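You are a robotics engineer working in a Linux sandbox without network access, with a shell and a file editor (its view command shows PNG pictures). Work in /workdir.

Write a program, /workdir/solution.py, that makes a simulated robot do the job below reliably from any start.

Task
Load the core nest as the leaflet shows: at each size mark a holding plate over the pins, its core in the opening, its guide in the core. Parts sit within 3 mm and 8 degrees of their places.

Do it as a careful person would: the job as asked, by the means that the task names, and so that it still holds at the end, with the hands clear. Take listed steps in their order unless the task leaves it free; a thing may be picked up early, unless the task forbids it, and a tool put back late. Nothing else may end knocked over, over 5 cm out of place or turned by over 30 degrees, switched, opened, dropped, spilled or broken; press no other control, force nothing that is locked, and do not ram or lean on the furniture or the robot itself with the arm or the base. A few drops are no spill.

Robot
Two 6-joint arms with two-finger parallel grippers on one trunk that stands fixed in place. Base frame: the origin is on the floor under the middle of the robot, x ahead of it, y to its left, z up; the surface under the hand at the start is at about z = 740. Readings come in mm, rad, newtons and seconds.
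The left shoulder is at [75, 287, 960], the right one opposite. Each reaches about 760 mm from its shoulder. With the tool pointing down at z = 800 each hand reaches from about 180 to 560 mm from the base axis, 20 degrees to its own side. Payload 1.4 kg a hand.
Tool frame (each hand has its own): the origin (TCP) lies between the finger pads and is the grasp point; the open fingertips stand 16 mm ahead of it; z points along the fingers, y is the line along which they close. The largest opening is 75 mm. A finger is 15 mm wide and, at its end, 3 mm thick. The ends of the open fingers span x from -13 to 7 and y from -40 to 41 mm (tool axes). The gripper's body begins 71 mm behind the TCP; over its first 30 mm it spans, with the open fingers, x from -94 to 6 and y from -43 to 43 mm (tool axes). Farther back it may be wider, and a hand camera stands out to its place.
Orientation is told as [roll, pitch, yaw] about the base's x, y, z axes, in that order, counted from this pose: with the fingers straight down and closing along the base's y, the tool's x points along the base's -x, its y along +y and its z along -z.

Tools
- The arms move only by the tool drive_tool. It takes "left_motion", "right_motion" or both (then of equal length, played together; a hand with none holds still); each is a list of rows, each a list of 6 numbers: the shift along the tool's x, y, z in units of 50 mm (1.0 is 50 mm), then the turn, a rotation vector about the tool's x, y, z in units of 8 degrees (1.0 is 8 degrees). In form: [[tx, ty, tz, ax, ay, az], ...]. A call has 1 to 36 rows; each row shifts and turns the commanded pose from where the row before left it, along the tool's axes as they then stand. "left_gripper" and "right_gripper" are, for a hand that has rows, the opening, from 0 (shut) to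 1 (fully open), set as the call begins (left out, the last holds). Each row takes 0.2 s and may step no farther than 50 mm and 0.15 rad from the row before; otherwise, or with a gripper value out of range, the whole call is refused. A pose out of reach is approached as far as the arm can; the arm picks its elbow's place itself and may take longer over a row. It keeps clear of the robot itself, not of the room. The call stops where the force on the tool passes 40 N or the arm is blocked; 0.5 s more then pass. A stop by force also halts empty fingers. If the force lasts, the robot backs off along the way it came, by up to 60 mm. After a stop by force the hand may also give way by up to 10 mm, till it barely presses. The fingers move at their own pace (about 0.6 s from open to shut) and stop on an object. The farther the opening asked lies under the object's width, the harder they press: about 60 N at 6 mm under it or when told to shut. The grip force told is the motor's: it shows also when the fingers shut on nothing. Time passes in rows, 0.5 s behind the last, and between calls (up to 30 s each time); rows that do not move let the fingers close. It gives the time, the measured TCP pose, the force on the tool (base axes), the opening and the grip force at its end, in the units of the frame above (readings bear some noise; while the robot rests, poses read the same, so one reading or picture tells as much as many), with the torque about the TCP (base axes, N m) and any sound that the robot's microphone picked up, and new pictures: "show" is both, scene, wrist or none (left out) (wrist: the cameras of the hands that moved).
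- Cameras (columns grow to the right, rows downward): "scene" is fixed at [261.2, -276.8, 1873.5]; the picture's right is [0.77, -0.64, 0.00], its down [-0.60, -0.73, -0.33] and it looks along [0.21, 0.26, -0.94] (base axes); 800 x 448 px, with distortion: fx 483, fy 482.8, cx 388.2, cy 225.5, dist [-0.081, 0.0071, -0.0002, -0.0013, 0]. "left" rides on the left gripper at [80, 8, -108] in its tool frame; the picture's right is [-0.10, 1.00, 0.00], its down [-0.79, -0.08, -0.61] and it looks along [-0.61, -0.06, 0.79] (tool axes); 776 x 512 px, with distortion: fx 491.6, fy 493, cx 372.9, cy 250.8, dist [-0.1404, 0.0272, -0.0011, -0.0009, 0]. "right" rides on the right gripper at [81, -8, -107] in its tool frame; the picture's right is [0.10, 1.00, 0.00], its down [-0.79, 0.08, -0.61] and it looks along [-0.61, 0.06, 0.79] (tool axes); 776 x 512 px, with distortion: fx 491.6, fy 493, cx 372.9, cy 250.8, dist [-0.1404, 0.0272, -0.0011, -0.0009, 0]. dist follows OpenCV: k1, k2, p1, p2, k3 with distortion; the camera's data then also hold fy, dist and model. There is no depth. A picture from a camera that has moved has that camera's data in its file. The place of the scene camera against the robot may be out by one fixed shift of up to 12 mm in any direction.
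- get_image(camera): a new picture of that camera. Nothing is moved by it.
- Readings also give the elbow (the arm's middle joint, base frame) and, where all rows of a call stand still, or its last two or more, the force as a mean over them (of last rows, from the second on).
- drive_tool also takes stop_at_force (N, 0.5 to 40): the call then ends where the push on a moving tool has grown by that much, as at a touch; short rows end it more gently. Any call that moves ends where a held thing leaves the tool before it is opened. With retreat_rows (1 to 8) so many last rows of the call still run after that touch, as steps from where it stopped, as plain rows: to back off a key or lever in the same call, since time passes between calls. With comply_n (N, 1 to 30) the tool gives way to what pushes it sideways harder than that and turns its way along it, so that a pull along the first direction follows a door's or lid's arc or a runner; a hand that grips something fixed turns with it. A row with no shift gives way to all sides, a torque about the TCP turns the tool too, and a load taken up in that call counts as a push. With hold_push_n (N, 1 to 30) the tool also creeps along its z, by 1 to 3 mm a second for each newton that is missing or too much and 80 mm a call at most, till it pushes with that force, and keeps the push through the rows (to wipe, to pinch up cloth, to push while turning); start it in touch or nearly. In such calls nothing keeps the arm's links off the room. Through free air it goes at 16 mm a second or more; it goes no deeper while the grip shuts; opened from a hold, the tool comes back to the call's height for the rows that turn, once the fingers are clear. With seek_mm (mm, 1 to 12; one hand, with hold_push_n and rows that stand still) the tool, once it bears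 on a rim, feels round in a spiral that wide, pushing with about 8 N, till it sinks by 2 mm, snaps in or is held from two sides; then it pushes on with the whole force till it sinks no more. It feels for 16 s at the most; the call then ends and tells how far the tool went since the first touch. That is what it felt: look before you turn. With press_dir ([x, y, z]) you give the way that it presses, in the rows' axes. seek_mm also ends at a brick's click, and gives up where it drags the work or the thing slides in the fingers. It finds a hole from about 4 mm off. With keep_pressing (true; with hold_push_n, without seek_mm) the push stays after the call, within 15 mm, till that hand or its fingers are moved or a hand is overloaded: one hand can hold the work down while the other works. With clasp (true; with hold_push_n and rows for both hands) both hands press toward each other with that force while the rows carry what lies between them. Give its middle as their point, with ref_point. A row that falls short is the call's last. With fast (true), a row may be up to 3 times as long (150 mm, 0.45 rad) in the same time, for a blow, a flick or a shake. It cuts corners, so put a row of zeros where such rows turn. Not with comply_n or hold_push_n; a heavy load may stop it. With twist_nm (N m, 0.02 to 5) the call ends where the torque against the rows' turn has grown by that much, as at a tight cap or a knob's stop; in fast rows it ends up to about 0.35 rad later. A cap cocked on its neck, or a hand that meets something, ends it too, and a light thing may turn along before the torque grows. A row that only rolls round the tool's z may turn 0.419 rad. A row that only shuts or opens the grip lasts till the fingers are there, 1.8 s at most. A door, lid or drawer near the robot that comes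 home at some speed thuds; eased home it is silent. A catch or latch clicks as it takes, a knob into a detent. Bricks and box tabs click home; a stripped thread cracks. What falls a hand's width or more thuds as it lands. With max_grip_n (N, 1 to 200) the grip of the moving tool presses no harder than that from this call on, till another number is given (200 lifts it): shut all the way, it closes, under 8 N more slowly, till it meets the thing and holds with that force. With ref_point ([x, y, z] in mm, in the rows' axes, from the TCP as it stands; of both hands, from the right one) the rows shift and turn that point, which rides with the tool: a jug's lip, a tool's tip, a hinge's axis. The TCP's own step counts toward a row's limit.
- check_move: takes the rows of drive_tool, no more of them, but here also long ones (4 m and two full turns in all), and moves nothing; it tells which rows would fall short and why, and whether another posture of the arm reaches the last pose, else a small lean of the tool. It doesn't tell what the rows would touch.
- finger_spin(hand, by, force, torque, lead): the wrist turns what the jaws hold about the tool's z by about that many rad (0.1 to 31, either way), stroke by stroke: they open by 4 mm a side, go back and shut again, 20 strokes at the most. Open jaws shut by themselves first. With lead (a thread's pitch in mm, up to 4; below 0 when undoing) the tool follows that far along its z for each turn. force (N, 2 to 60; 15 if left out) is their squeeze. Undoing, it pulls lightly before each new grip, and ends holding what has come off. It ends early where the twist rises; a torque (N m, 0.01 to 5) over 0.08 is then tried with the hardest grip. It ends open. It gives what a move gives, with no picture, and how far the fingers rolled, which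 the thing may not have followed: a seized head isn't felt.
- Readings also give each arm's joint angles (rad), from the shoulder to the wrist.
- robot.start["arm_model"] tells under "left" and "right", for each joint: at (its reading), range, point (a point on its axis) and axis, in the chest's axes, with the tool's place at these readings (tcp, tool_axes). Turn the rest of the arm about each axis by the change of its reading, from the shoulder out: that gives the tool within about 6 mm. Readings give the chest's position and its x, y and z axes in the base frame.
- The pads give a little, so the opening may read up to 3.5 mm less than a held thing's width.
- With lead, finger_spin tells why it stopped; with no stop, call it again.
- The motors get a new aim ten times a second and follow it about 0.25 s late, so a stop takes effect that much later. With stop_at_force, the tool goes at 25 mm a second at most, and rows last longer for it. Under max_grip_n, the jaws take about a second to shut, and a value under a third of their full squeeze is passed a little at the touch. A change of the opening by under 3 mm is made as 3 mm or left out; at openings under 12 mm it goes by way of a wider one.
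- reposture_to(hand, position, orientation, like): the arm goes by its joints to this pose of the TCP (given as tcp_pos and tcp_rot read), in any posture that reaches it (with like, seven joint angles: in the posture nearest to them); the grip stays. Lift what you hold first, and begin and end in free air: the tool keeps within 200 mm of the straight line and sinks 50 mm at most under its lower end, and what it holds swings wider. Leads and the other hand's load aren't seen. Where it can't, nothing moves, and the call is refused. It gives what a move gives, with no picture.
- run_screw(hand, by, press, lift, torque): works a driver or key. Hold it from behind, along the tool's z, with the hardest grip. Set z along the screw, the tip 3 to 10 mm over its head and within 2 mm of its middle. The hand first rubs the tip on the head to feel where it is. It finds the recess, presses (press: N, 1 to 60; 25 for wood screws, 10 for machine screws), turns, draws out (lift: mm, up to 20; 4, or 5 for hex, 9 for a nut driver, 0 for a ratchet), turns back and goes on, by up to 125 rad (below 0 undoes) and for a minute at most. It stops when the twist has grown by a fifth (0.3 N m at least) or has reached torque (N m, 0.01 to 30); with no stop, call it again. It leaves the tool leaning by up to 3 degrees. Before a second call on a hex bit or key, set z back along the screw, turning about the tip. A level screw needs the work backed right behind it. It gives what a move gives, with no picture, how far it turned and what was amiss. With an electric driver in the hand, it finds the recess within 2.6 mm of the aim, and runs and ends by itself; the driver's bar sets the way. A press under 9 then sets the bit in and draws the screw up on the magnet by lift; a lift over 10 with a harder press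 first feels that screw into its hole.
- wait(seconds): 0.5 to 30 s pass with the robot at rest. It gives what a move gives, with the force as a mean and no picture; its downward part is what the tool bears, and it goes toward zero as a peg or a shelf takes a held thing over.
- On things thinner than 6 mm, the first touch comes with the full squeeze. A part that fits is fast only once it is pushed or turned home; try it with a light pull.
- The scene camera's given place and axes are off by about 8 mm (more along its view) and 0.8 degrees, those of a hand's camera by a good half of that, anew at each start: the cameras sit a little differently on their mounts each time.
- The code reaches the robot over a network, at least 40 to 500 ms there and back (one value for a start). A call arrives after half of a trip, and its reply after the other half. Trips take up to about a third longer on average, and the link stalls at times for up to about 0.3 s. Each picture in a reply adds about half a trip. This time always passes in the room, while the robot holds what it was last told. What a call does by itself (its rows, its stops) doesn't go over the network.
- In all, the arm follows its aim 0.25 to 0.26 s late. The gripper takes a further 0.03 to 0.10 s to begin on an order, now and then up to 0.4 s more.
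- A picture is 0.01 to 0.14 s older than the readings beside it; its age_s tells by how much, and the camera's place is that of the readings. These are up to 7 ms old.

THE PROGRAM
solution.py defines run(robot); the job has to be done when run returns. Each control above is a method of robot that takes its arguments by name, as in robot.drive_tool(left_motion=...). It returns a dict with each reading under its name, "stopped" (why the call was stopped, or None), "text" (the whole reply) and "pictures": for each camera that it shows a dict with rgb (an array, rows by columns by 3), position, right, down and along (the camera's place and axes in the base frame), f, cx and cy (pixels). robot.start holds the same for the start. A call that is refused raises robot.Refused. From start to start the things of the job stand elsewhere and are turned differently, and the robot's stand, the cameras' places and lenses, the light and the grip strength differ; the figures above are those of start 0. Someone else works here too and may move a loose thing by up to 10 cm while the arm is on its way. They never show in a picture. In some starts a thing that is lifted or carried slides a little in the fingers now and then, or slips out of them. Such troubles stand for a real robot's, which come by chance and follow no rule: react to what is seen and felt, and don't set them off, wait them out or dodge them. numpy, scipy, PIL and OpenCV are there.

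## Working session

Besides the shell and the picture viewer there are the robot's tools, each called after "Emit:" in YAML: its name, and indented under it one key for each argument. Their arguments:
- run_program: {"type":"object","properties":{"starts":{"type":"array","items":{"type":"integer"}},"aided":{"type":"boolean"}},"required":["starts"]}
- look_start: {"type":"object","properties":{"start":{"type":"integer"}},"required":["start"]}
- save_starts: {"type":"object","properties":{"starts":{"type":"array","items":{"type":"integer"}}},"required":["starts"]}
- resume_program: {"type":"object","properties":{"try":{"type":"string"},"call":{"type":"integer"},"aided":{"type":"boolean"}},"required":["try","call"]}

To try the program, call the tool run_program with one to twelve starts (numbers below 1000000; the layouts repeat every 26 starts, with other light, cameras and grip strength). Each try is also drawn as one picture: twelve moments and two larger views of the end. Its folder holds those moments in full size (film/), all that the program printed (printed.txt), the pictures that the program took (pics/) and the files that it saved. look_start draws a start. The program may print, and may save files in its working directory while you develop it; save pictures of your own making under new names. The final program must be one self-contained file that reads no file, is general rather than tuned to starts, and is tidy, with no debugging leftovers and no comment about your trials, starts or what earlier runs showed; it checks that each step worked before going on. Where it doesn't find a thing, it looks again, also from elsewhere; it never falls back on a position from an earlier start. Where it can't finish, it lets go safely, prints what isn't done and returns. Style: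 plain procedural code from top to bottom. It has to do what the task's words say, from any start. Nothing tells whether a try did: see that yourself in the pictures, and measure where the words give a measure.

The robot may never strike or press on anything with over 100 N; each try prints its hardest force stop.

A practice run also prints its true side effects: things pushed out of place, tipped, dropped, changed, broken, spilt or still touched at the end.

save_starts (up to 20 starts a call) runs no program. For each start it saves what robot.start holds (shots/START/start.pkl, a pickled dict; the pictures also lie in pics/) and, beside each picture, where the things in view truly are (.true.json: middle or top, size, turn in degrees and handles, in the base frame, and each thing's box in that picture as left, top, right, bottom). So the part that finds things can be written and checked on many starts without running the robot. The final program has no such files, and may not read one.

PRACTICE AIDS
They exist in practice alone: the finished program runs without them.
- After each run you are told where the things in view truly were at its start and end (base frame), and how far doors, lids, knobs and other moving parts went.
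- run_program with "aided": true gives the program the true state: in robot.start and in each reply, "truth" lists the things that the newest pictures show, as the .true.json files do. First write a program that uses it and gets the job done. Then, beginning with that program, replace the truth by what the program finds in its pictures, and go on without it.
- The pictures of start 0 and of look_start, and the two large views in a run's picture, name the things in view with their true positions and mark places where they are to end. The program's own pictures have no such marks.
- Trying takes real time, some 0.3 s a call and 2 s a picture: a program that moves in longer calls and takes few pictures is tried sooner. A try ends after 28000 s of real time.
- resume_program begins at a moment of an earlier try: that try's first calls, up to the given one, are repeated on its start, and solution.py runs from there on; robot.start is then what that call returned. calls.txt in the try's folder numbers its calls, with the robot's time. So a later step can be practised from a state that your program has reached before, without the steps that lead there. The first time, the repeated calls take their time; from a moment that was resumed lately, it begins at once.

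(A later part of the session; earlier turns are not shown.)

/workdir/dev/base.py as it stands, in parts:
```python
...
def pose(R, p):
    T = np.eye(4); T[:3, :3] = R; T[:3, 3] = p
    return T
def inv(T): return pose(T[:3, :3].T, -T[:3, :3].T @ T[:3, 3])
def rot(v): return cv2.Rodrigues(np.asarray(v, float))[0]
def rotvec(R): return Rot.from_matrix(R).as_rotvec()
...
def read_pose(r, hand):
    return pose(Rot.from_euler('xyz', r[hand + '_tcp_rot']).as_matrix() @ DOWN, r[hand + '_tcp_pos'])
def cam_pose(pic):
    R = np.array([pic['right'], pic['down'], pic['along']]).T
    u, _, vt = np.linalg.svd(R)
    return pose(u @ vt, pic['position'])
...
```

Emit:
run_program:
  starts: [2]
  aided: true

```text
start 2: the program ran to its end; ended at 37 s after 17 calls; force stops 0; side effects: none; picture: runs/004_start2/film.png
truly, at the start (base frame, mm): small bore holding plate middle [464.0, 233.0, 773.0], turned -78.0 degrees; small square core middle [554.0, -562.0, 753.0], turned 66.0 degrees; small bore guide middle [327.0, -427.0, 762.0], turned 15.0 degrees; medium bore holding plate middle [464.0, 367.0, 773.0], turned -110.0 degrees; medium square core middle [584.0, -340.0, 753.0], turned -68.0 degrees; medium bore guide middle [454.0, -346.0, 762.0], turned -162.0 degrees; large bore holding plate middle [571.0, 310.0, 773.0], turned -67.0 degrees; large square core middle [596.0, -445.0, 753.0], turned 102.0 degrees; large bore guide middle [455.0, -444.0, 762.0], turned -123.0 degrees; coil keeper middle [505.0, -715.0, 749.0], turned -90.0 degrees
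truly, at the end (base frame, mm): small bore holding plate middle [464.0, 233.0, 773.0], turned -78.0 degrees; small square core middle [554.0, -562.0, 753.0], turned 66.0 degrees; small bore guide middle [327.0, -427.0, 762.0], turned 15.0 degrees; medium bore holding plate middle [464.0, 367.0, 773.0], turned -110.0 degrees; medium square core middle [584.0, -340.0, 753.0], turned -68.0 degrees; medium bore guide middle [454.0, -346.0, 762.0], turned -162.0 degrees; large bore holding plate middle [571.0, 310.0, 773.0], turned -67.0 degrees; large square core middle [596.0, -445.0, 753.0], turned 102.0 degrees; leaflet middle [778.0, 45.0, 873.0], turned -95.0 degrees
right_elbow', "left joints allow a turn about the tool's z of", 'chest position', 'chest axes', 'truth'])
left cmd [450. 365. 810.] err [-5.3 -0.6  2.5] [-0.   -0.11 -0.57] None F [-1.7, 0.2, 0.8] q [-0.148, 0.756, 0.0, 1.459, 0.925, 1.571, -0.157] t 4.1
left cmd [450. 233. 810.] err [2.6 0.9 4.8] [-0.4 -0.8 -0.4] None F [-2.1, 0.3, 1.2] q [0.148, 0.771, 0.0, 1.421, 0.937, 1.566, 0.141] t 6.2
left cmd [430. 233. 880.] err [-1.5 -1.7 -6.7] [-0.23  0.69 -0.29] None F [0.4, -0.4, -1.1] q [0.164, 0.634, 0.0, 1.417, 1.103, 1.566, 0.159] t 8.0
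left cmd [460.  70. 860.] err [-0.6 -0.5  4.9] [-0.65  0.02  0.41] None F [-3.8, 2.3, -0.7] q [0.515, 0.81, 0.0, 1.131, 1.023, 1.592, 0.171] t 10.3
left cmd [480.  60. 820.] err [-2.2  1.7 -5.3] [0.14 1.17 0.19] None F [2.8, -1.3, -0.7] q [0.52, 0.798, 0.0, 1.37, 0.649, 1.623, 0.168] t 12.1
left cmd [470.   0. 960.] err [-0.8 -1.5  1.3] [-0.08 -0.21 -0.28] None F [-3.8, 4.0, -1.3] q [0.644, 0.918, 0.0, 0.562, 1.323, 1.669, 0.272] t 14.2
left cmd [520. -20. 960.] err [-43.9  15.3  -2.6] [ 0.08  0.22 -0.11] None F [-3.3, 1.4, 0.4] q [0.641, 1.047, 0.0, 0.326, 1.436, 1.669, 0.274] t 15.7
left cmd [520.  60. 930.] err [-44.   14.3  -6.8] [ 0.38  0.8  -0.38] None F [2.9, -2.3, 1.6] q [0.511, 0.693, 0.0, 1.108, 1.049, 1.735, 0.48] t 17.9
left cmd [300. 300. 980.] err [-39.7  16.2  -0.4] [ 0.11 -0.17  0.11] None F [1.4, -0.2, 0.3] q [-0.066, -0.108, 0.0, 1.929, 1.318, 1.573, -0.063] t 21.0
right cmd [ 400. -346.  880.] err [-0.1  3.1  3.1] [0.17 0.12 0.4 ] None F [-2.7, 0.3, 0.5] q [-0.112, 0.49, 0.0, 1.6, 1.054, 1.567, -0.119] t 23.7
right cmd [ 440. -346.  805.] err [-4.5 -0.3  4.4] [0.23 0.29 0.4 ] None F [-2.8, 0.7, -0.4] q [-0.11, 0.728, 0.0, 1.525, 0.895, 1.567, -0.117] t 25.7
right cmd [ 540. -340.  830.] err [-4.6 -4.4  2.7] [-0.22  0.27  0.11] None F [-3.7, -0.6, -0.1] q [-0.093, 0.829, 0.0, 1.23, 0.827, 1.55, -0.093] t 27.6
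right cmd [ 570. -340.  795.] err [-4.9 -1.9  4. ] [-0.    0.39  0.17] None F [-4.1, 0.8, -0.1] q [-0.082, 1.009, 0.0, 1.035, 0.845, 1.55, -0.084] t 29.4
right cmd [ 570. -440.  830.] err [ 1.4 -2.5  6. ] [-0.39 -0.58 -0.33] None F [-1.1, 1.2, 1.5] q [-0.271, 1.114, 0.0, 0.686, 1.077, 1.506, -0.258] t 31.3
right cmd [ 430. -170.  900.] err [ 0.3 -0.4 -4.2] [0.01 0.98 0.17] None F [0.1, 0.1, -0.5] q [0.335, 0.695, 0.0, 1.223, 1.237, 1.566, -0.017] t 34.3
right cmd [ 470. -170.  830.] err [2.4 4.3 8.8] [ 0.24 -0.67 -0.  ] None F [-1.5, 0.8, 1.3] q [0.316, 0.71, 0.0, 1.412, 0.833, 1.564, -0.033] t 36.2
```

```bash
cd /workdir; ls runs/004_start2 runs/004_start2/pics | head -80 | tr '\n' ' '; head -40 runs/004_start2/printed.txt | cut -c1-600; cat runs/004_start2/calls.txt | head -5 | cut -c1-300
```

```text
runs/004_start2: calls.txt e1.pkl film film.png pics printed.txt solution.py  runs/004_start2/pics: 000_left.json 000_left.png 000_right.json 000_right.png 000_scene.json 000_scene.png 001_left.json 001_left.png 002_left.json 002_left.png 003_left.json 003_left.png 005_left.json 005_left.png 006_left.json 006_left.png 007_left.json 007_left.png 009_left.json 009_left.png 010_left.json 010_left.png 011_left.json 011_left.png 013_left.json 013_left.png 014_right.json 014_right.png 016_right.json 016_right.png 017_right.json 017_right.png 018_right.json 018_right.png 020_right.json 020_right.png 021_right.json 021_right.png 022_right.json 022_right.png left cmd [420. 300. 900.] err [-3.7  2.4  2.2] [-0.09  0.13 -0.31] None F [-3.3, 0.3, -0.7] q [0.012, 0.525, 0.0, 1.47, 1.148, 1.569, -0.166] t 2.1
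time: 2.1
left_tcp_pos: [416.3, 302.4, 902.2]
left_tcp_rot: [-0.002, 0.002, -0.18]
left_wrist_force: [-3.3, 0.3, -0.7]
left_mean force: [-3.96, 0.1, -0.86]
left_torque: [-0.03, 0.01, -0.03]
left_width: 75.0
left_grip_force: 0.1
left_joint angles: [0.012, 0.525, 0.0, 1.47, 1.148, 1.569, -0.166]
left_elbow: [212.0, 298.0, 1188.1]
right_tcp_pos: [214.4, -508.9, 978.9]
right_tcp_rot: [-0.016, 0.0, -0.005]
right_wrist_force: [0.9, -0.3, 0.0]
right_mean force: [0.02, 0.01, -0.38]
right_torque: [-0.02, 0.0, -0.04]
right_width: 75.0
right_grip_force: 0.0
right_joint angles: [-0.805, 0.052, 0.0, 1.777, 1.302, 1.583, -0.799]
right_elbow: [83.0, -324.0, 1224.1]
left joints allow a turn about the tool's z of: [1.92, -2.269]
chest position: [-0.0, -0.0, 960.0]
chest axes: [[1.0, 0.0, 0.0], [0.0, 1.0, 0.0], [0.0, 0.0, 1.0]]
dict_keys(['stopped', 'time', 'left_tcp_pos', 'left_tcp_rot', 'left_wrist_force', 'left_mean force', 'left_torque', 'left_width', 'left_grip_force', 'left_joint angles', 'left_elbow', 'right_tcp_pos', 'right_tcp_rot', 'right_wrist_force', 'right_mean force', 'right_torque', 'right_width', 'right_grip_force', 'right_joint angles', 'right_elbow', "left joints allow a turn about the tool's z of", 'chest position', 'chest axes', 'truth'])
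left cmd [450. 365. 810.] err [-5.3 -0.6  2.5] [-0.   -0.11 -0.57] None F [-1.7, 0.2, 0.8] q [-0.148, 0.756, 0.0, 1.459, 0.925, 1.571, -0.157] t 4.1
left cmd [450. 233. 810.] err [2.6 0.9 4.8] [-0.4 -0.8 -0.4] None F [-2.1, 0.3, 1.2] q [0.148, 0.771, 0.0, 1.421, 0.937, 1.566, 0.141] t 6.2
left cmd [430. 233. 880.] err [-1.5 -1.7 -6.7] [-0.23  0.69 -0.29] None F [0.4, -0.4, -1.1] q [0.164, 0.634, 0.0, 1.417, 1.103, 1.566, 0.159] t 8.0
left cmd [460.  70. 860.] err [-0.6 -0.5  4.9] [-0.65  0.02  0.41] None F [-3.8, 2.3, -0.7] q [0.515, 0.81, 0.0, 1.131, 1.023, 1.592, 0.171] t 10.3
left cmd [480.  60. 820.] err [-2.2  1.7 -5.3] [0.14 1.17 0.19] None F [2.8, -1.3, -0.7] q [0.52, 0.798, 0.0, 1.37, 0.649, 1.623, 0.168] t 12.1
left cmd [470.   0. 960.] err [-0.8 -1.5  1.3] [-0.08 -0.21 -0.28] None F [-3.8, 4.0, -1.3] q [0.644, 0.918, 0.0, 0.562, 1.323, 1.669, 0.272] t 14.2
left cmd [520. -20. 960.] err [-43.9  15.3  -2.6] [ 0.08  0.22 -0.11] None F [-3.3, 1.4, 0.4] q [0.641, 1.047, 0.0, 0.326, 1.436, 1.669, 0.274] t 15.7
left cmd [520.  60. 930.] err [-44.   14.3  -6.8] [ 0.38  0.8  -0.38] None F [2.9, -2.3, 1.6] q [0.511, 0.693, 0.0, 1.108, 1.049, 1.735, 0.48] t 17.9
left cmd [300. 300. 980.] err [-39.7  16.2  -0.4] [ 0.11 -0.17  0.11] None F [1.4, -0.2, 0.3] q [-0.066, -0.108, 0.0, 1.929, 1.318, 1.573, -0.063] t 21.0
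right cmd [ 400. -346.  880.] err [-0.1  3.1  3.1] [0.17 0.12 0.4 ] None F [-2.7, 0.3, 0.5] q [-0.112, 0.49, 0.0, 1.6, 1.054, 1.567, -0.119] t 23.7
right cmd [ 440. -346.  805.] err [-4.5 -0.3  4.4] [0.23 0.29 0.4 ] None F [-2.8, 0.7, -0.4] q [-0.11, 0.728, 0.0, 1.525, 0.895, 1.567, -0.117] t 25.7
right cmd [ 540. -340.  830.] err [-4.6 -4.4  2.7] [-0.22  0.27  0.11] None F [-3.7, -0.6, -0.1] q [-0.093, 0.829, 0.0, 1.23, 0.827, 1.55, -0.093] t 27.6
right cmd [ 570. -340.  795.] err [-4.9 -1.9  4. ] [-0.    0.39  0.17] None F [-4.1, 0.8, -0.1] q [-0.082, 1.009, 0.0, 1.035, 0.845, 1.55, -0.084] t 29.4
right cmd [ 570. -440.  830.] err [ 1.4 -2.5  6. ] [-0.39 -0.58 -0.33] None F [-1.1, 1.2, 1.5] q [-0.271, 1.114, 0.0, 0.686, 1.077, 1.506, -0.258] t 31.3
right cmd [ 430. -170.  900.] err [ 0.3 -0.4 -4.2] [0.01 0.98 0.17] None F [0.1, 0.1, -0.5] q [0.335, 0.695, 0.0, 1.223, 1.237, 1.566, -0.017] t 34.3
right cmd [ 470. -170.  830.] err [2.4 4.3 8.8] [ 0.24 -0.67 -0.  ] None F [-1.5, 0.8, 1.3] q [0.316, 0.71, 0.0, 1.412, 0.833, 1.564, -0.033] t 36.2
1 2.1 s drive_tool
2 4.1 s drive_tool
3 6.2 s drive_tool
4 8.0 s drive_tool
5 10.3 s drive_tool
```

```bash
cd /workdir; cat > dev/mont.py <<'E'
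import sys,cv2,numpy as np
out=sys.argv[1]; cols=int(sys.argv[2]); sc=float(sys.argv[3])
ims=[]
for f in sys.argv[4:]:
    im=cv2.imread(f); im=cv2.resize(im,None,fx=sc,fy=sc,interpolation=cv2.INTER_AREA if sc<1 else cv2.INTER_CUBIC)
    cv2.putText(im,f.split('/')[-1],(5,15),0,0.5,(0,255,255),1); ims.append(im)
h=max(i.shape[0] for i in ims); w=max(i.shape[1] for i in ims)
ims=[cv2.copyMakeBorder(i,0,h-i.shape[0],0,w-i.shape[1],0) for i in ims]
while len(ims)%cols: ims.append(np.zeros_like(ims[0]))
cv2.imwrite(out,np.vstack([np.hstack(ims[k:k+cols]) for k in range(0,len(ims),cols)]))
E
P=runs/004_start2/pics; python3 dev/mont.py tmp/a.png 2 1 $P/002_left.png $P/003_left.png $P/006_left.png $P/007_left.png $P/009_left.png $P/011_left.png; python3 dev/mont.py tmp/b.png 2 1 $P/014_right.png $P/016_right.png $P/017_right.png $P/018_right.png $P/020_right.png $P/022_right.png
```

```text
(no output)
```

View /workdir/tmp/a.png

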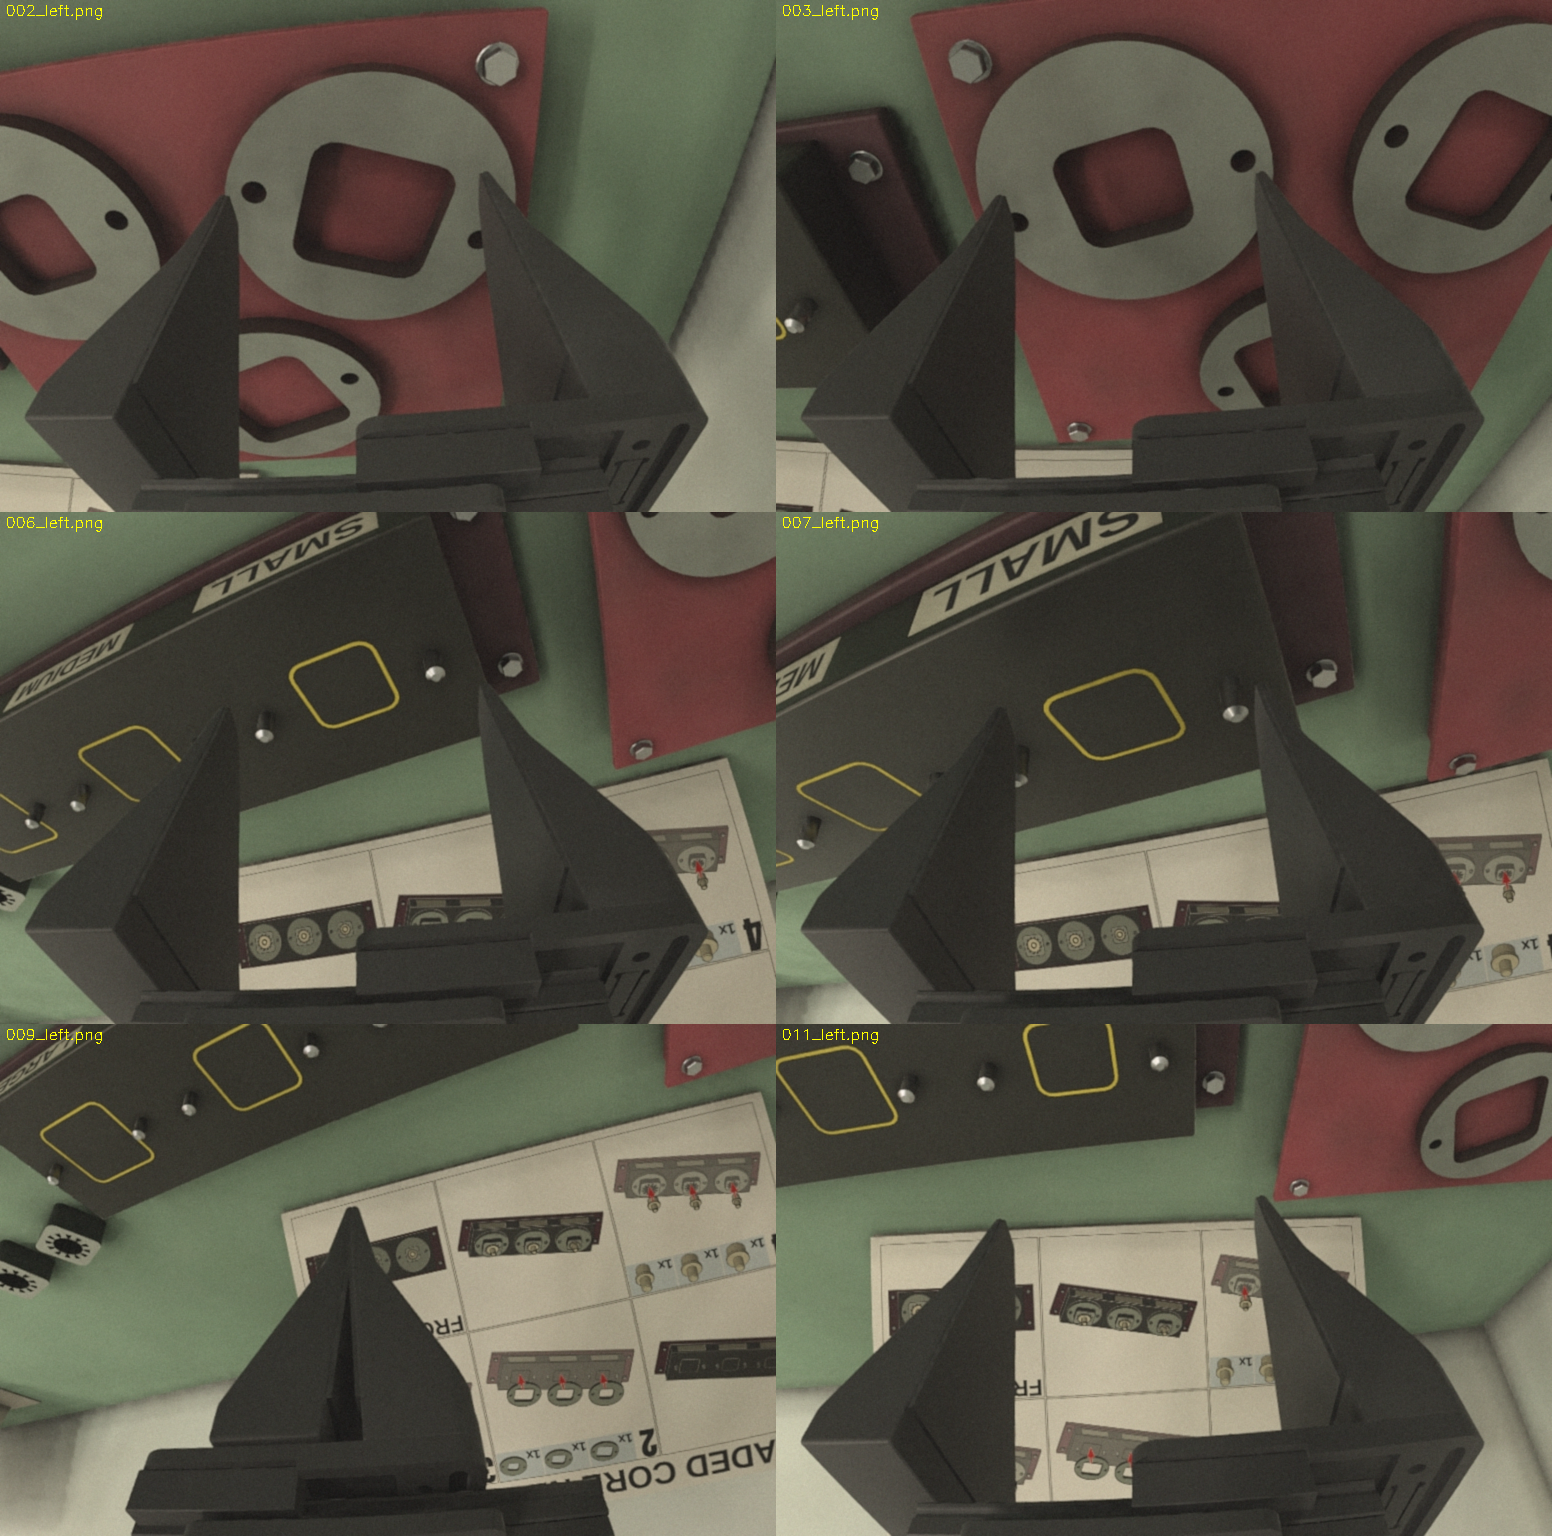

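View /workdir/tmp/b.png

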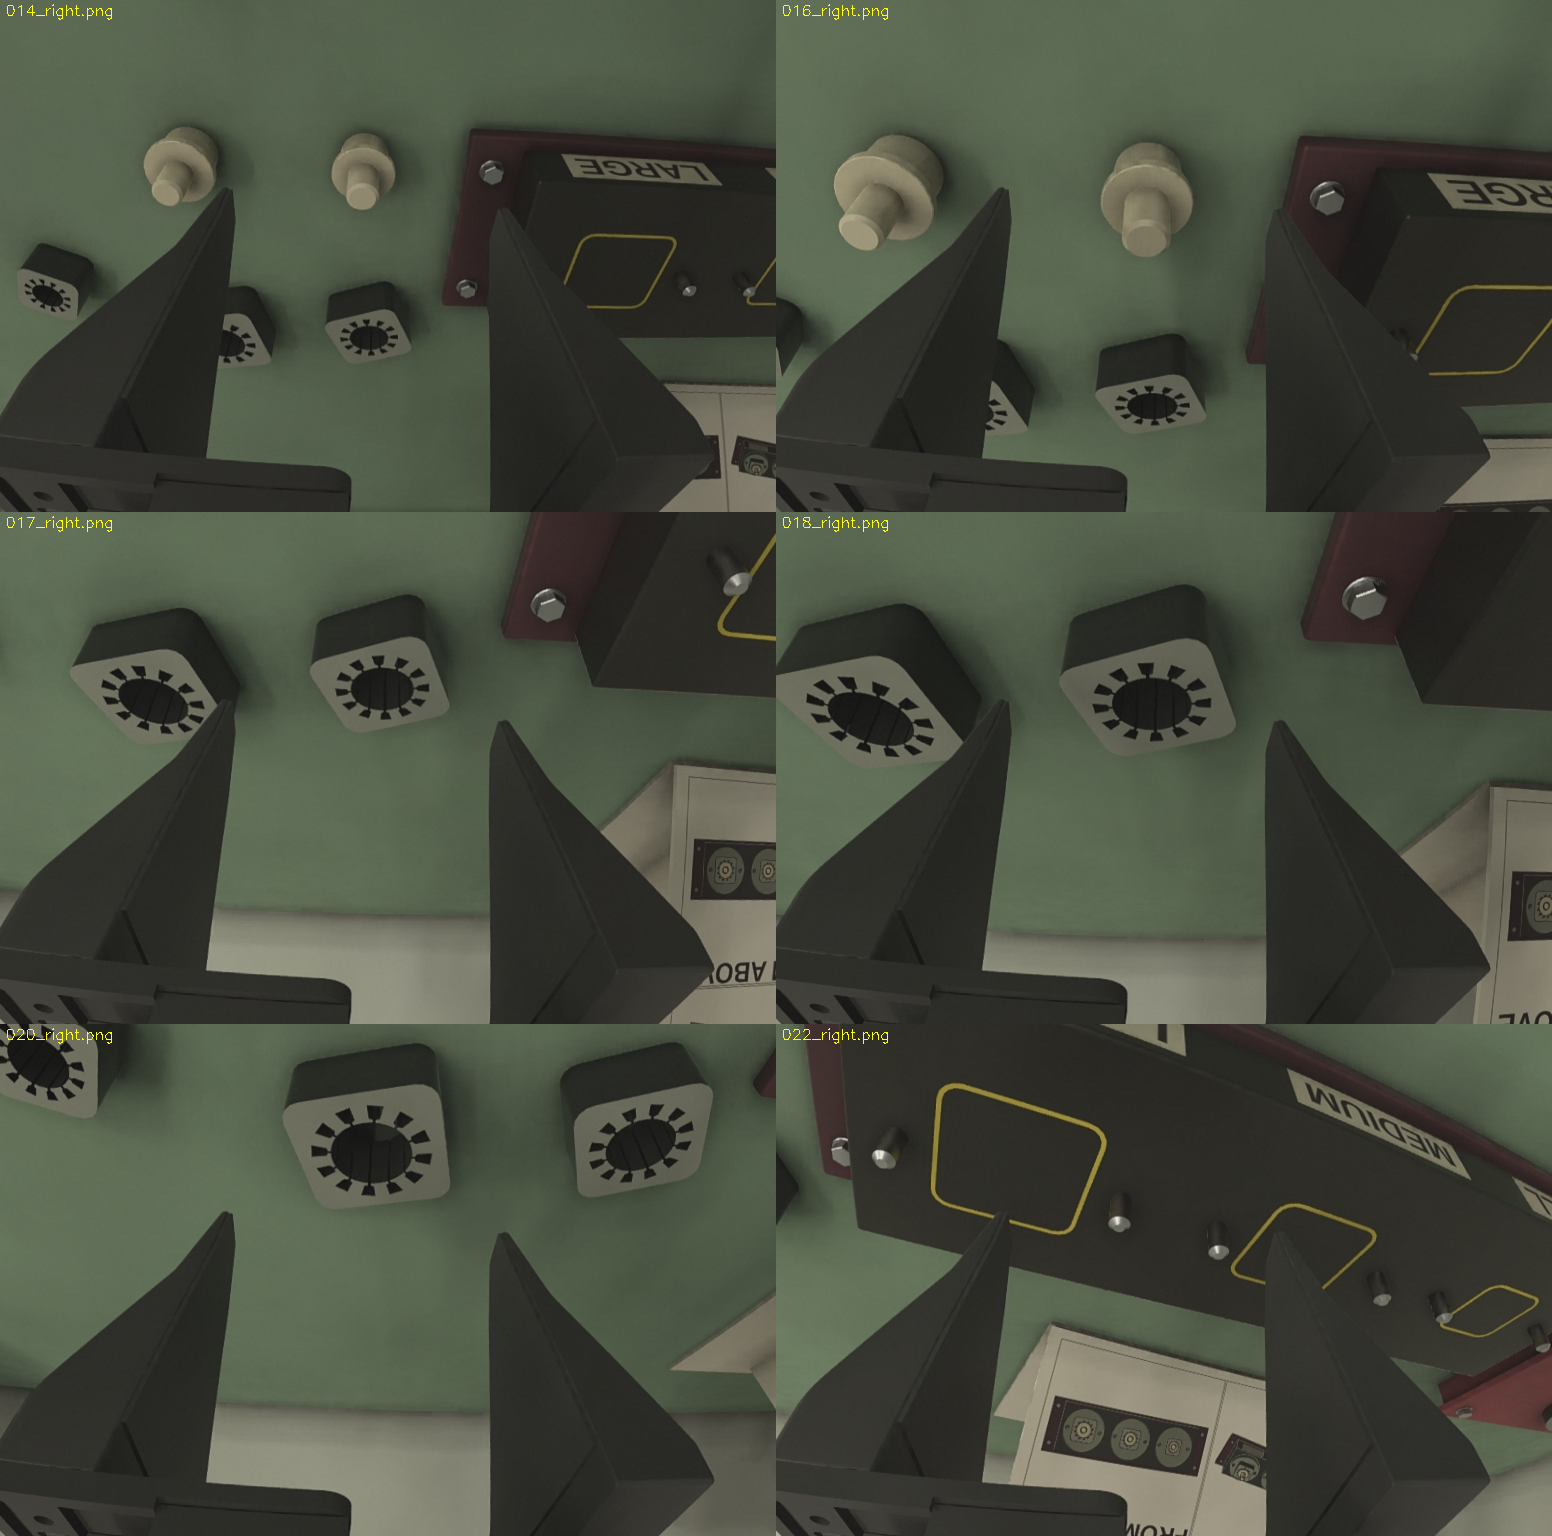

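```bash
cd /workdir; python3 - <<'E'
import cv2,numpy as np
P='runs/004_start2/pics/'
a=cv2.imread(P+'009_left.png')[60:500,270:776][::-1,::-1]
a=cv2.resize(a,None,fx=2,fy=2,interpolation=cv2.INTER_CUBIC)
b=cv2.imread(P+'022_right.png')[330:500,240:480][::-1,::-1]
b=cv2.resize(b,None,fx=2.5,fy=2.5,interpolation=cv2.INTER_CUBIC)
M=np.zeros((880,1012+600,3),np.uint8); M[:,:1012]=a; M[:b.shape[0],1012:]=b
c=cv2.imread(P+'007_left.png')[310:480,640:776][::-1,::-1]
c=cv2.resize(c,None,fx=2.6,fy=2.6,interpolation=cv2.INTER_CUBIC); M[430:430+c.shape[0],1012:1012+c.shape[1]]=c
cv2.imwrite('tmp/a.png',np.clip(M*1.3,0,255))
E
```

```text
[ WARN:0@0.108] global loadsave.cpp:1063 imwrite_ Unsupported depth image for selected encoder is fallbacked to CV_8U.
```

View /workdir/tmp/a.png

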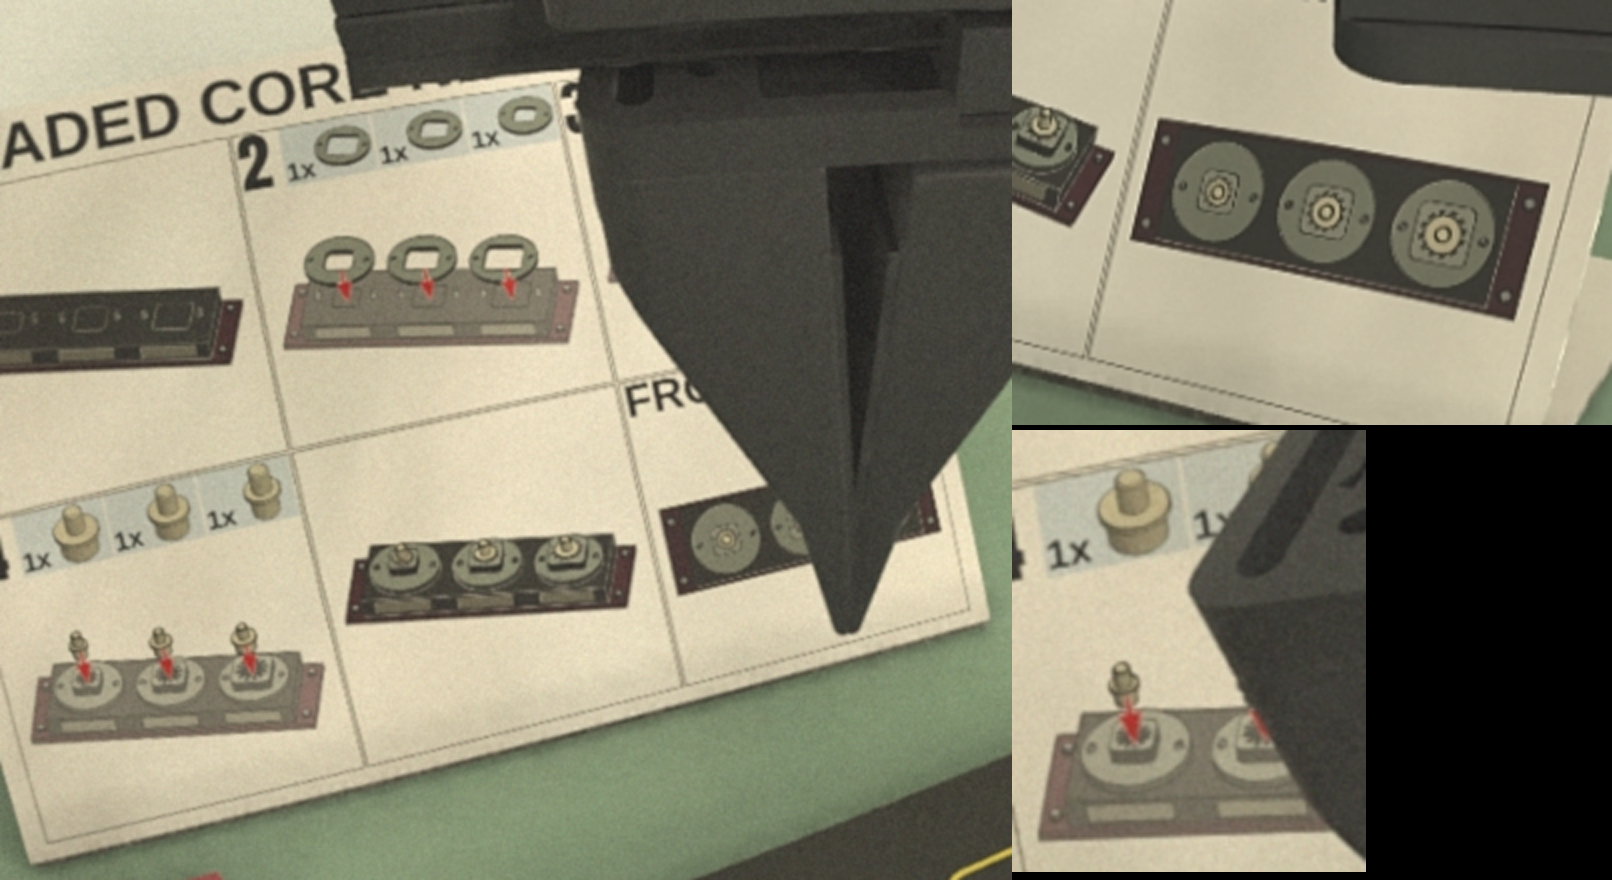

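```bash
cd /workdir; cat > dev/vis.py <<'E'
from base import *
def proj(pic, P):
    k1, k2, p1, p2, k3 = pic['dist']
    z = np.maximum(P[..., 2], 1e-3)
    x, y = P[..., 0] / z, P[..., 1] / z
    r2 = np.minimum(x * x + y * y, 3.0)
    s = 1 + r2 * (k1 + r2 * (k2 + r2 * k3))
    return np.stack([pic['cx'] + pic['f'] * (x * s + 2 * p1 * x * y + p2 * (r2 + 2 * x * x)),
                     pic['cy'] + pic['fy'] * (y * s + p1 * (r2 + 2 * y * y) + 2 * p2 * x * y)], -1)
def rays(pic, uv):
    K = np.array([[pic['f'], 0, pic['cx']], [0, pic['fy'], pic['cy']], [0, 0, 1]])
    p = cv2.undistortPointsIter(np.array(uv, float).reshape(-1, 1, 2), K, np.array(pic['dist']), None, None, (3, 30, 1e-9)).reshape(-1, 2)
    return np.c_[p, np.ones(len(p))]
def app(T, P): return P @ T[:3, :3].T + T[:3, 3]
def sample(img, uv):
    return cv2.remap(img, uv[..., 0].astype(np.float32), uv[..., 1].astype(np.float32), cv2.INTER_LINEAR, borderMode=cv2.BORDER_REPLICATE)
def rect(pic, T, x0, x1, y0, y1, z, res, img=None):
    xs = np.arange(x0, x1, res); ys = np.arange(y0, y1, res)
    X, Y = np.meshgrid(xs, ys[::-1])
    return sample(pic['rgb'] if img is None else img, proj(pic, app(T, np.stack([X, Y, X * 0 + z], -1))))
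def circle(r, z, n=48, c=(0, 0), sign=1):
    a = np.arange(n) * 2 * np.pi / n
    N = np.c_[np.cos(a), np.sin(a), 0 * a]
    return N * r + [c[0], c[1], z], N * sign
def rsq(h, r, z, c=(0, 0), sign=1, ns=10, nc=4):
    t = ((np.arange(ns) + .5) / ns * 2 - 1) * (h - r); a = (np.arange(nc) + .5) / nc * np.pi / 2
    p = np.r_[h + 1j * t, (h - r) * (1 + 1j) + r * np.exp(1j * a)]; n = np.r_[np.ones(ns), np.exp(1j * a)]
    p = np.concatenate([p * 1j ** k for k in range(4)]); n = np.concatenate([n * 1j ** k for k in range(4)])
    return np.c_[p.real + c[0], p.imag + c[1], p.real * 0 + z], sign * np.c_[n.real, n.imag, 0 * n.real]
def cat(*L): return tuple(np.concatenate(x) for x in zip(*L))
def normals(pic, T, P, N):
    uv = proj(pic, app(T, P)); t = proj(pic, app(T, P + 0.05 * np.cross([0, 0, 1], N))) - uv
    n = np.c_[t[:, 1], -t[:, 0]]; n /= np.linalg.norm(n, axis=1)[:, None]
    n *= np.sign(((proj(pic, app(T, P + 0.05 * N)) - uv) * n).sum(1))[:, None]
    return uv, n
def edges(img, uv, n, R):
    s = np.arange(-R - 1, R + 1.01, 0.5)
    t = np.c_[-n[:, 1], n[:, 0]]
    pr = sum(sample(img, uv[:, None] + s[None, :, None] * n[:, None] + k * t[:, None]) for k in (-1, 0, 1)) / 3
    g = pr[:, :-2] - pr[:, 2:]
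    k = np.argmax(g[:, 1:-1], 1) + 1; i = np.arange(len(k))
    a, b, c = g[i, k - 1], g[i, k], g[i, k + 1]
    d = s[k + 1] + 0.5 * np.clip(0.5 * (a - c) / np.minimum(a - 2 * b + c, -1e-6), -1, 1)
    return d, b
def delta(x): return pose(rot(x[:3]), x[3:6])
def fit_shape(pic, img, T, model, s0, Rs=(25, 15, 8, 4, 3, 2), thr=3, free_from=2):
    s = np.array(s0, float)
    for it, R in enumerate(Rs):
        P, N = model(s); uv, n = normals(pic, T, P, N); d, b = edges(img, uv, n, R)
        ok = (b > thr) & (uv[:, 0] > 3) & (uv[:, 0] < 772) & (uv[:, 1] > 3) & (uv[:, 1] < 508)
        tg = uv + d[:, None] * n
        def f(x):
            ss = s + x[6:] * (it >= free_from)
            return np.r_[((proj(pic, app(T @ delta(x), model(ss)[0])) - tg) * n).sum(1)[ok], 1e-3 * x]
        o = least_squares(f, np.zeros(6 + len(s)), loss='cauchy', f_scale=R / 6)
        T = T @ delta(o.x); s = s + o.x[6:] * (it >= free_from)
    r = o.fun[:ok.sum()]
    return T, s, np.median(np.abs(r)), (np.abs(r) < 0.7).sum(), len(P)
def pnp(pic, P, uv):
    r = rays(pic, uv)[:, :2]
    ok, rv, tv = cv2.solvePnP(np.array(P, float), r, np.eye(3), None, flags=cv2.SOLVEPNP_SQPNP)
    return pose(rot(rv.ravel()), tv.ravel())
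def draw(im, pic, T, P, col=(255, 0, 255)):
    for u in proj(pic, app(T, P)): cv2.circle(im, (int(u[0] * 16), int(u[1] * 16)), 12, col, -1, cv2.LINE_AA, 4)
E
cat > tmp/g1.py <<'E'
import sys; sys.path.insert(0,'dev')
from vis import *
log=pickle.load(open('runs/004_start2/e1.pkl','rb'))
def G(pic): return cv2.GaussianBlur(pic['rgb'][...,1].astype(np.float32),(0,0),0.7)
def plate(s): return cat(circle(52,0,72),rsq(s[0],s[1],0,sign=-1),circle(s[3],0,12,(s[2],0),-1),circle(s[3],0,12,(-s[2],0),-1))
def core(a): return lambda s: cat(rsq(a/2,s[0],0),circle(s[1],0,12,sign=-1)[0:2]) 
for k,c,yaw,h in [(1,[464,367,778],-110,25.5),(2,[464,233,778],-78,21.5),(3,[464,233,778],-78,21.5),(3,[464,367,778],-110,25.5),(0,[464,367,778],-110,25.5),(0,[571,310,778],-67,29.5),(1,[571,310,778],-67,29.5)]:
    pic=log[k][2]['pictures']['left']; C=cam_pose(pic); W=pose(rot([0,0,np.radians(yaw)]),c)
    T,s,e,n,N=fit_shape(pic,G(pic),inv(C)@W,plate,[h,7,42,4.2],Rs=(30,30,20,15,8,4,3,2),free_from=4)
    Ct=W@inv(T); tool=read_pose(log[k][2],'left'); Tt=Ct@inv(C)@tool
    print(k,s,round(e,2),n,N,'camerr',Ct[:3,3]-C[:3,3],np.degrees(rotvec(Ct[:3,:3]@C[:3,:3].T)),'tcp',Tt[:3,3]-tool[:3,3])
ims=[]
for k,c,yaw,a in [(12,[584,-340,766],-68,50),(13,[584,-340,766],-68,50),(14,[596,-445,766],102,58),(14,[584,-340,766],-68,50)]:
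    pic=log[k][2]['pictures']['right']; C=cam_pose(pic); W=pose(rot([0,0,np.radians(yaw)]),c)
    img=cv2.GaussianBlur(pic['rgb'][...,0].astype(np.float32),(0,0),0.7)
    T,s,e,n,N=fit_shape(pic,img,inv(C)@W,lambda s:rsq(a/2,s[0],0),[7],Rs=(30,30,20,15,8,4,3,2),free_from=4)
    Ct=W@inv(T); tool=read_pose(log[k][2],'right'); Tt=Ct@inv(C)@tool
    print(k,s,round(e,2),n,N,'camerr',Ct[:3,3]-C[:3,3],np.degrees(rotvec(Ct[:3,:3]@C[:3,:3].T)),'tcp',Tt[:3,3]-tool[:3,3])
    ims.append(rect(pic,T,-35,35,-35,35,0,0.2))
cv2.imwrite('tmp/a.png',np.hstack(ims)[...,::-1])
E
python3 tmp/g1.py
```

```text
1 [25.39  8.9  42.01  4.31] 0.07 134 152 camerr [ 2.5  -1.8   5.64] [1.72 0.13 1.46] tcp [2.41 3.46 5.28]
2 [21.38  8.88 41.99  4.29] 0.07 138 152 camerr [2.22 0.31 4.73] [ 2.02 -0.35  1.75] tcp [3.05 6.54 5.01]
3 [21.33  8.85 41.96  4.22] 0.06 152 152 camerr [ 2.57 -0.04  4.15] [ 2.09 -0.36  1.71] tcp [3.43 6.26 4.45]
3 [25.31  8.71 42.    4.21] 0.07 152 152 camerr [2.6  0.19 4.04] [ 2.07 -0.37  1.69] tcp [3.47 6.43 4.34]
0 [25.31  8.92 41.96  4.2 ] 0.05 144 152 camerr [ 1.74 -0.11  5.08] [ 1.85 -0.36  1.72] tcp [3.   5.68 4.95]
0 [29.24  8.81 41.9   4.04] 0.06 138 152 camerr [ 3.02 -1.32  5.89] [ 1.84 -0.17  1.96] tcp [3.99 4.77 5.51]
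1 [29.3   8.9  41.94  4.2 ] 0.06 92 152 camerr [ 2.95 -2.63  5.51] [1.61 0.13 1.69] tcp [2.88 2.75 5.16]
12 [8.46] 0.06 56 56 camerr [-2.45  8.31 -8.  ] [ 0.48 -3.56 -4.05] tcp [ 2.91  1.43 -1.3 ]
13 [8.4] 0.05 56 56 camerr [-3.3   8.76 -8.39] [ 0.52 -3.59 -4.09] tcp [ 2.15  1.88 -1.65]
14 [8.61] 0.06 56 56 camerr [-3.2   8.71 -8.76] [ 0.27 -3.46 -4.43] tcp [ 1.85  0.72 -2.21]
14 [8.47] 0.04 56 56 camerr [-3.15  9.19 -8.43] [ 0.08 -3.41 -3.92] tcp [ 1.83  1.91 -1.99]
```

View /workdir/tmp/a.png

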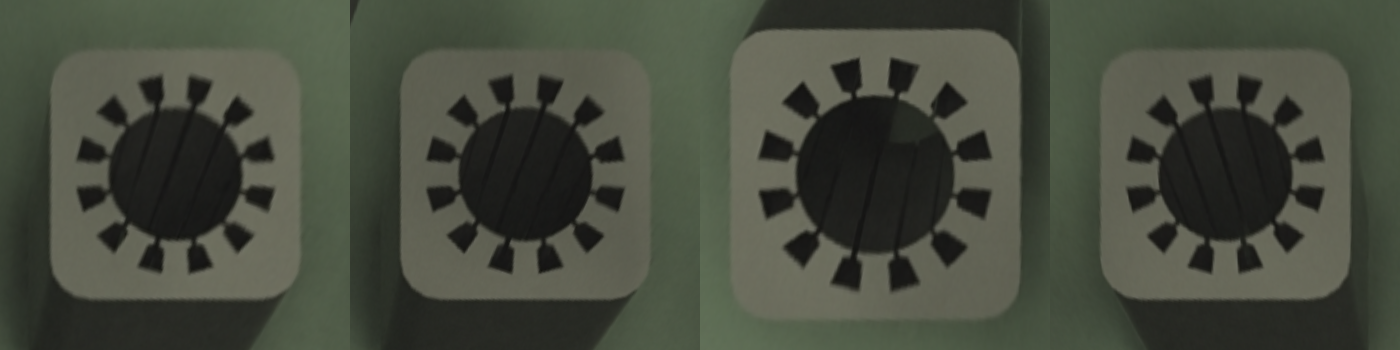

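```bash
cd /workdir; cat > tmp/g2.py <<'E'
import sys; sys.path.insert(0,'dev')
from vis import *
log=pickle.load(open('runs/004_start2/e1.pkl','rb'))
def Y(pic):
    f=pic['rgb'].astype(np.float32); return cv2.GaussianBlur(f[...,0],(0,0),0.7)
# rough rectification with corrected camera
ims=[]
for k,h,dp,dw in [(4,'left',[2.2,0.3,4.7],[2.0,-.35,1.75]),(15,'right',[-3,8.7,-8.4],[.4,-3.5,-4.1]),(16,'right',[-3,8.7,-8.4],[.4,-3.5,-4.1])]:
    pic=log[k][2]['pictures'][h]; C=cam_pose(pic); C=pose(rot(np.radians(dw))@C[:3,:3],C[:3,3]+dp)
    T=inv(C)@pose(rot([0,0,-np.pi/2]),[500,-50,0])
    for z in (780,):
        im=rect(pic,T,-250,250,-100,100,z,0.5).copy()
        for x in range(0,1000,100): cv2.line(im,(x,0),(x,15),(255,255,0))
        ims.append(im)
cv2.imwrite('tmp/a.png',np.vstack(ims)[...,::-1])
E
python3 tmp/g2.py
```

```text
(no output)
```

View /workdir/tmp/a.png

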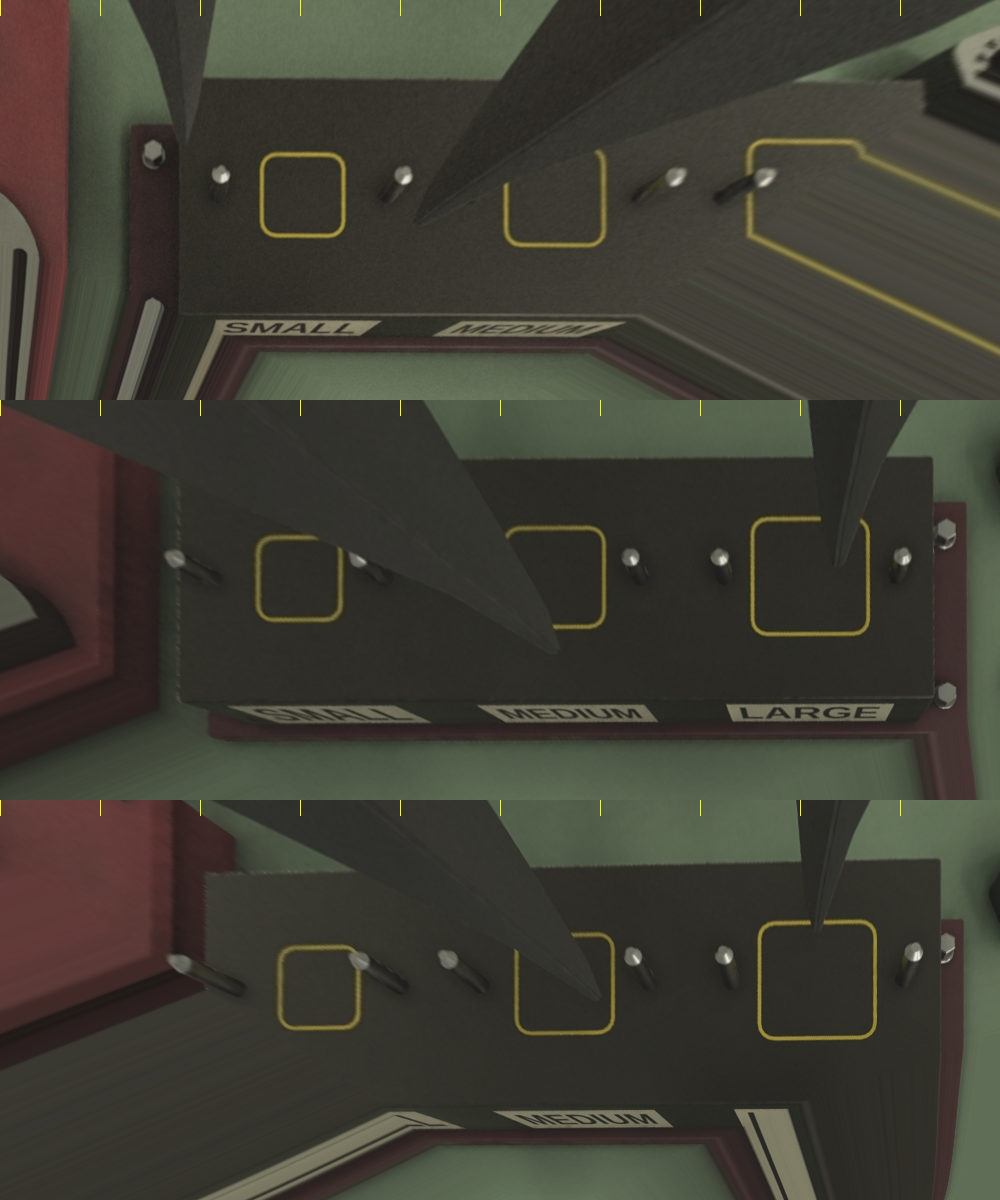

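```bash
cd /workdir; python3 - <<'E'
import cv2,numpy as np
P='runs/004_start2/pics/'
def crop(f,x,y,w,h,s,g=1.6): return np.clip(cv2.resize(cv2.imread(P+f)[y:y+h,x:x+w],None,fx=s,fy=s,interpolation=cv2.INTER_CUBIC)*g,0,255).astype(np.uint8)
r1=np.hstack([crop('007_left.png',425,150,66,66,6,2),crop('017_right.png',697,25,66,66,6,2),crop('022_right.png',310,155,66,66,6,2)])
r2=np.hstack([crop('016_right.png',45,125,132,132,3,1.3),crop('016_right.png',305,132,132,132,3,1.3),crop('018_right.png',180,170,132,132,3,2)])
cv2.imwrite('tmp/a.png',np.vstack([r1,r2]))
E
```

```text
(no output)
```

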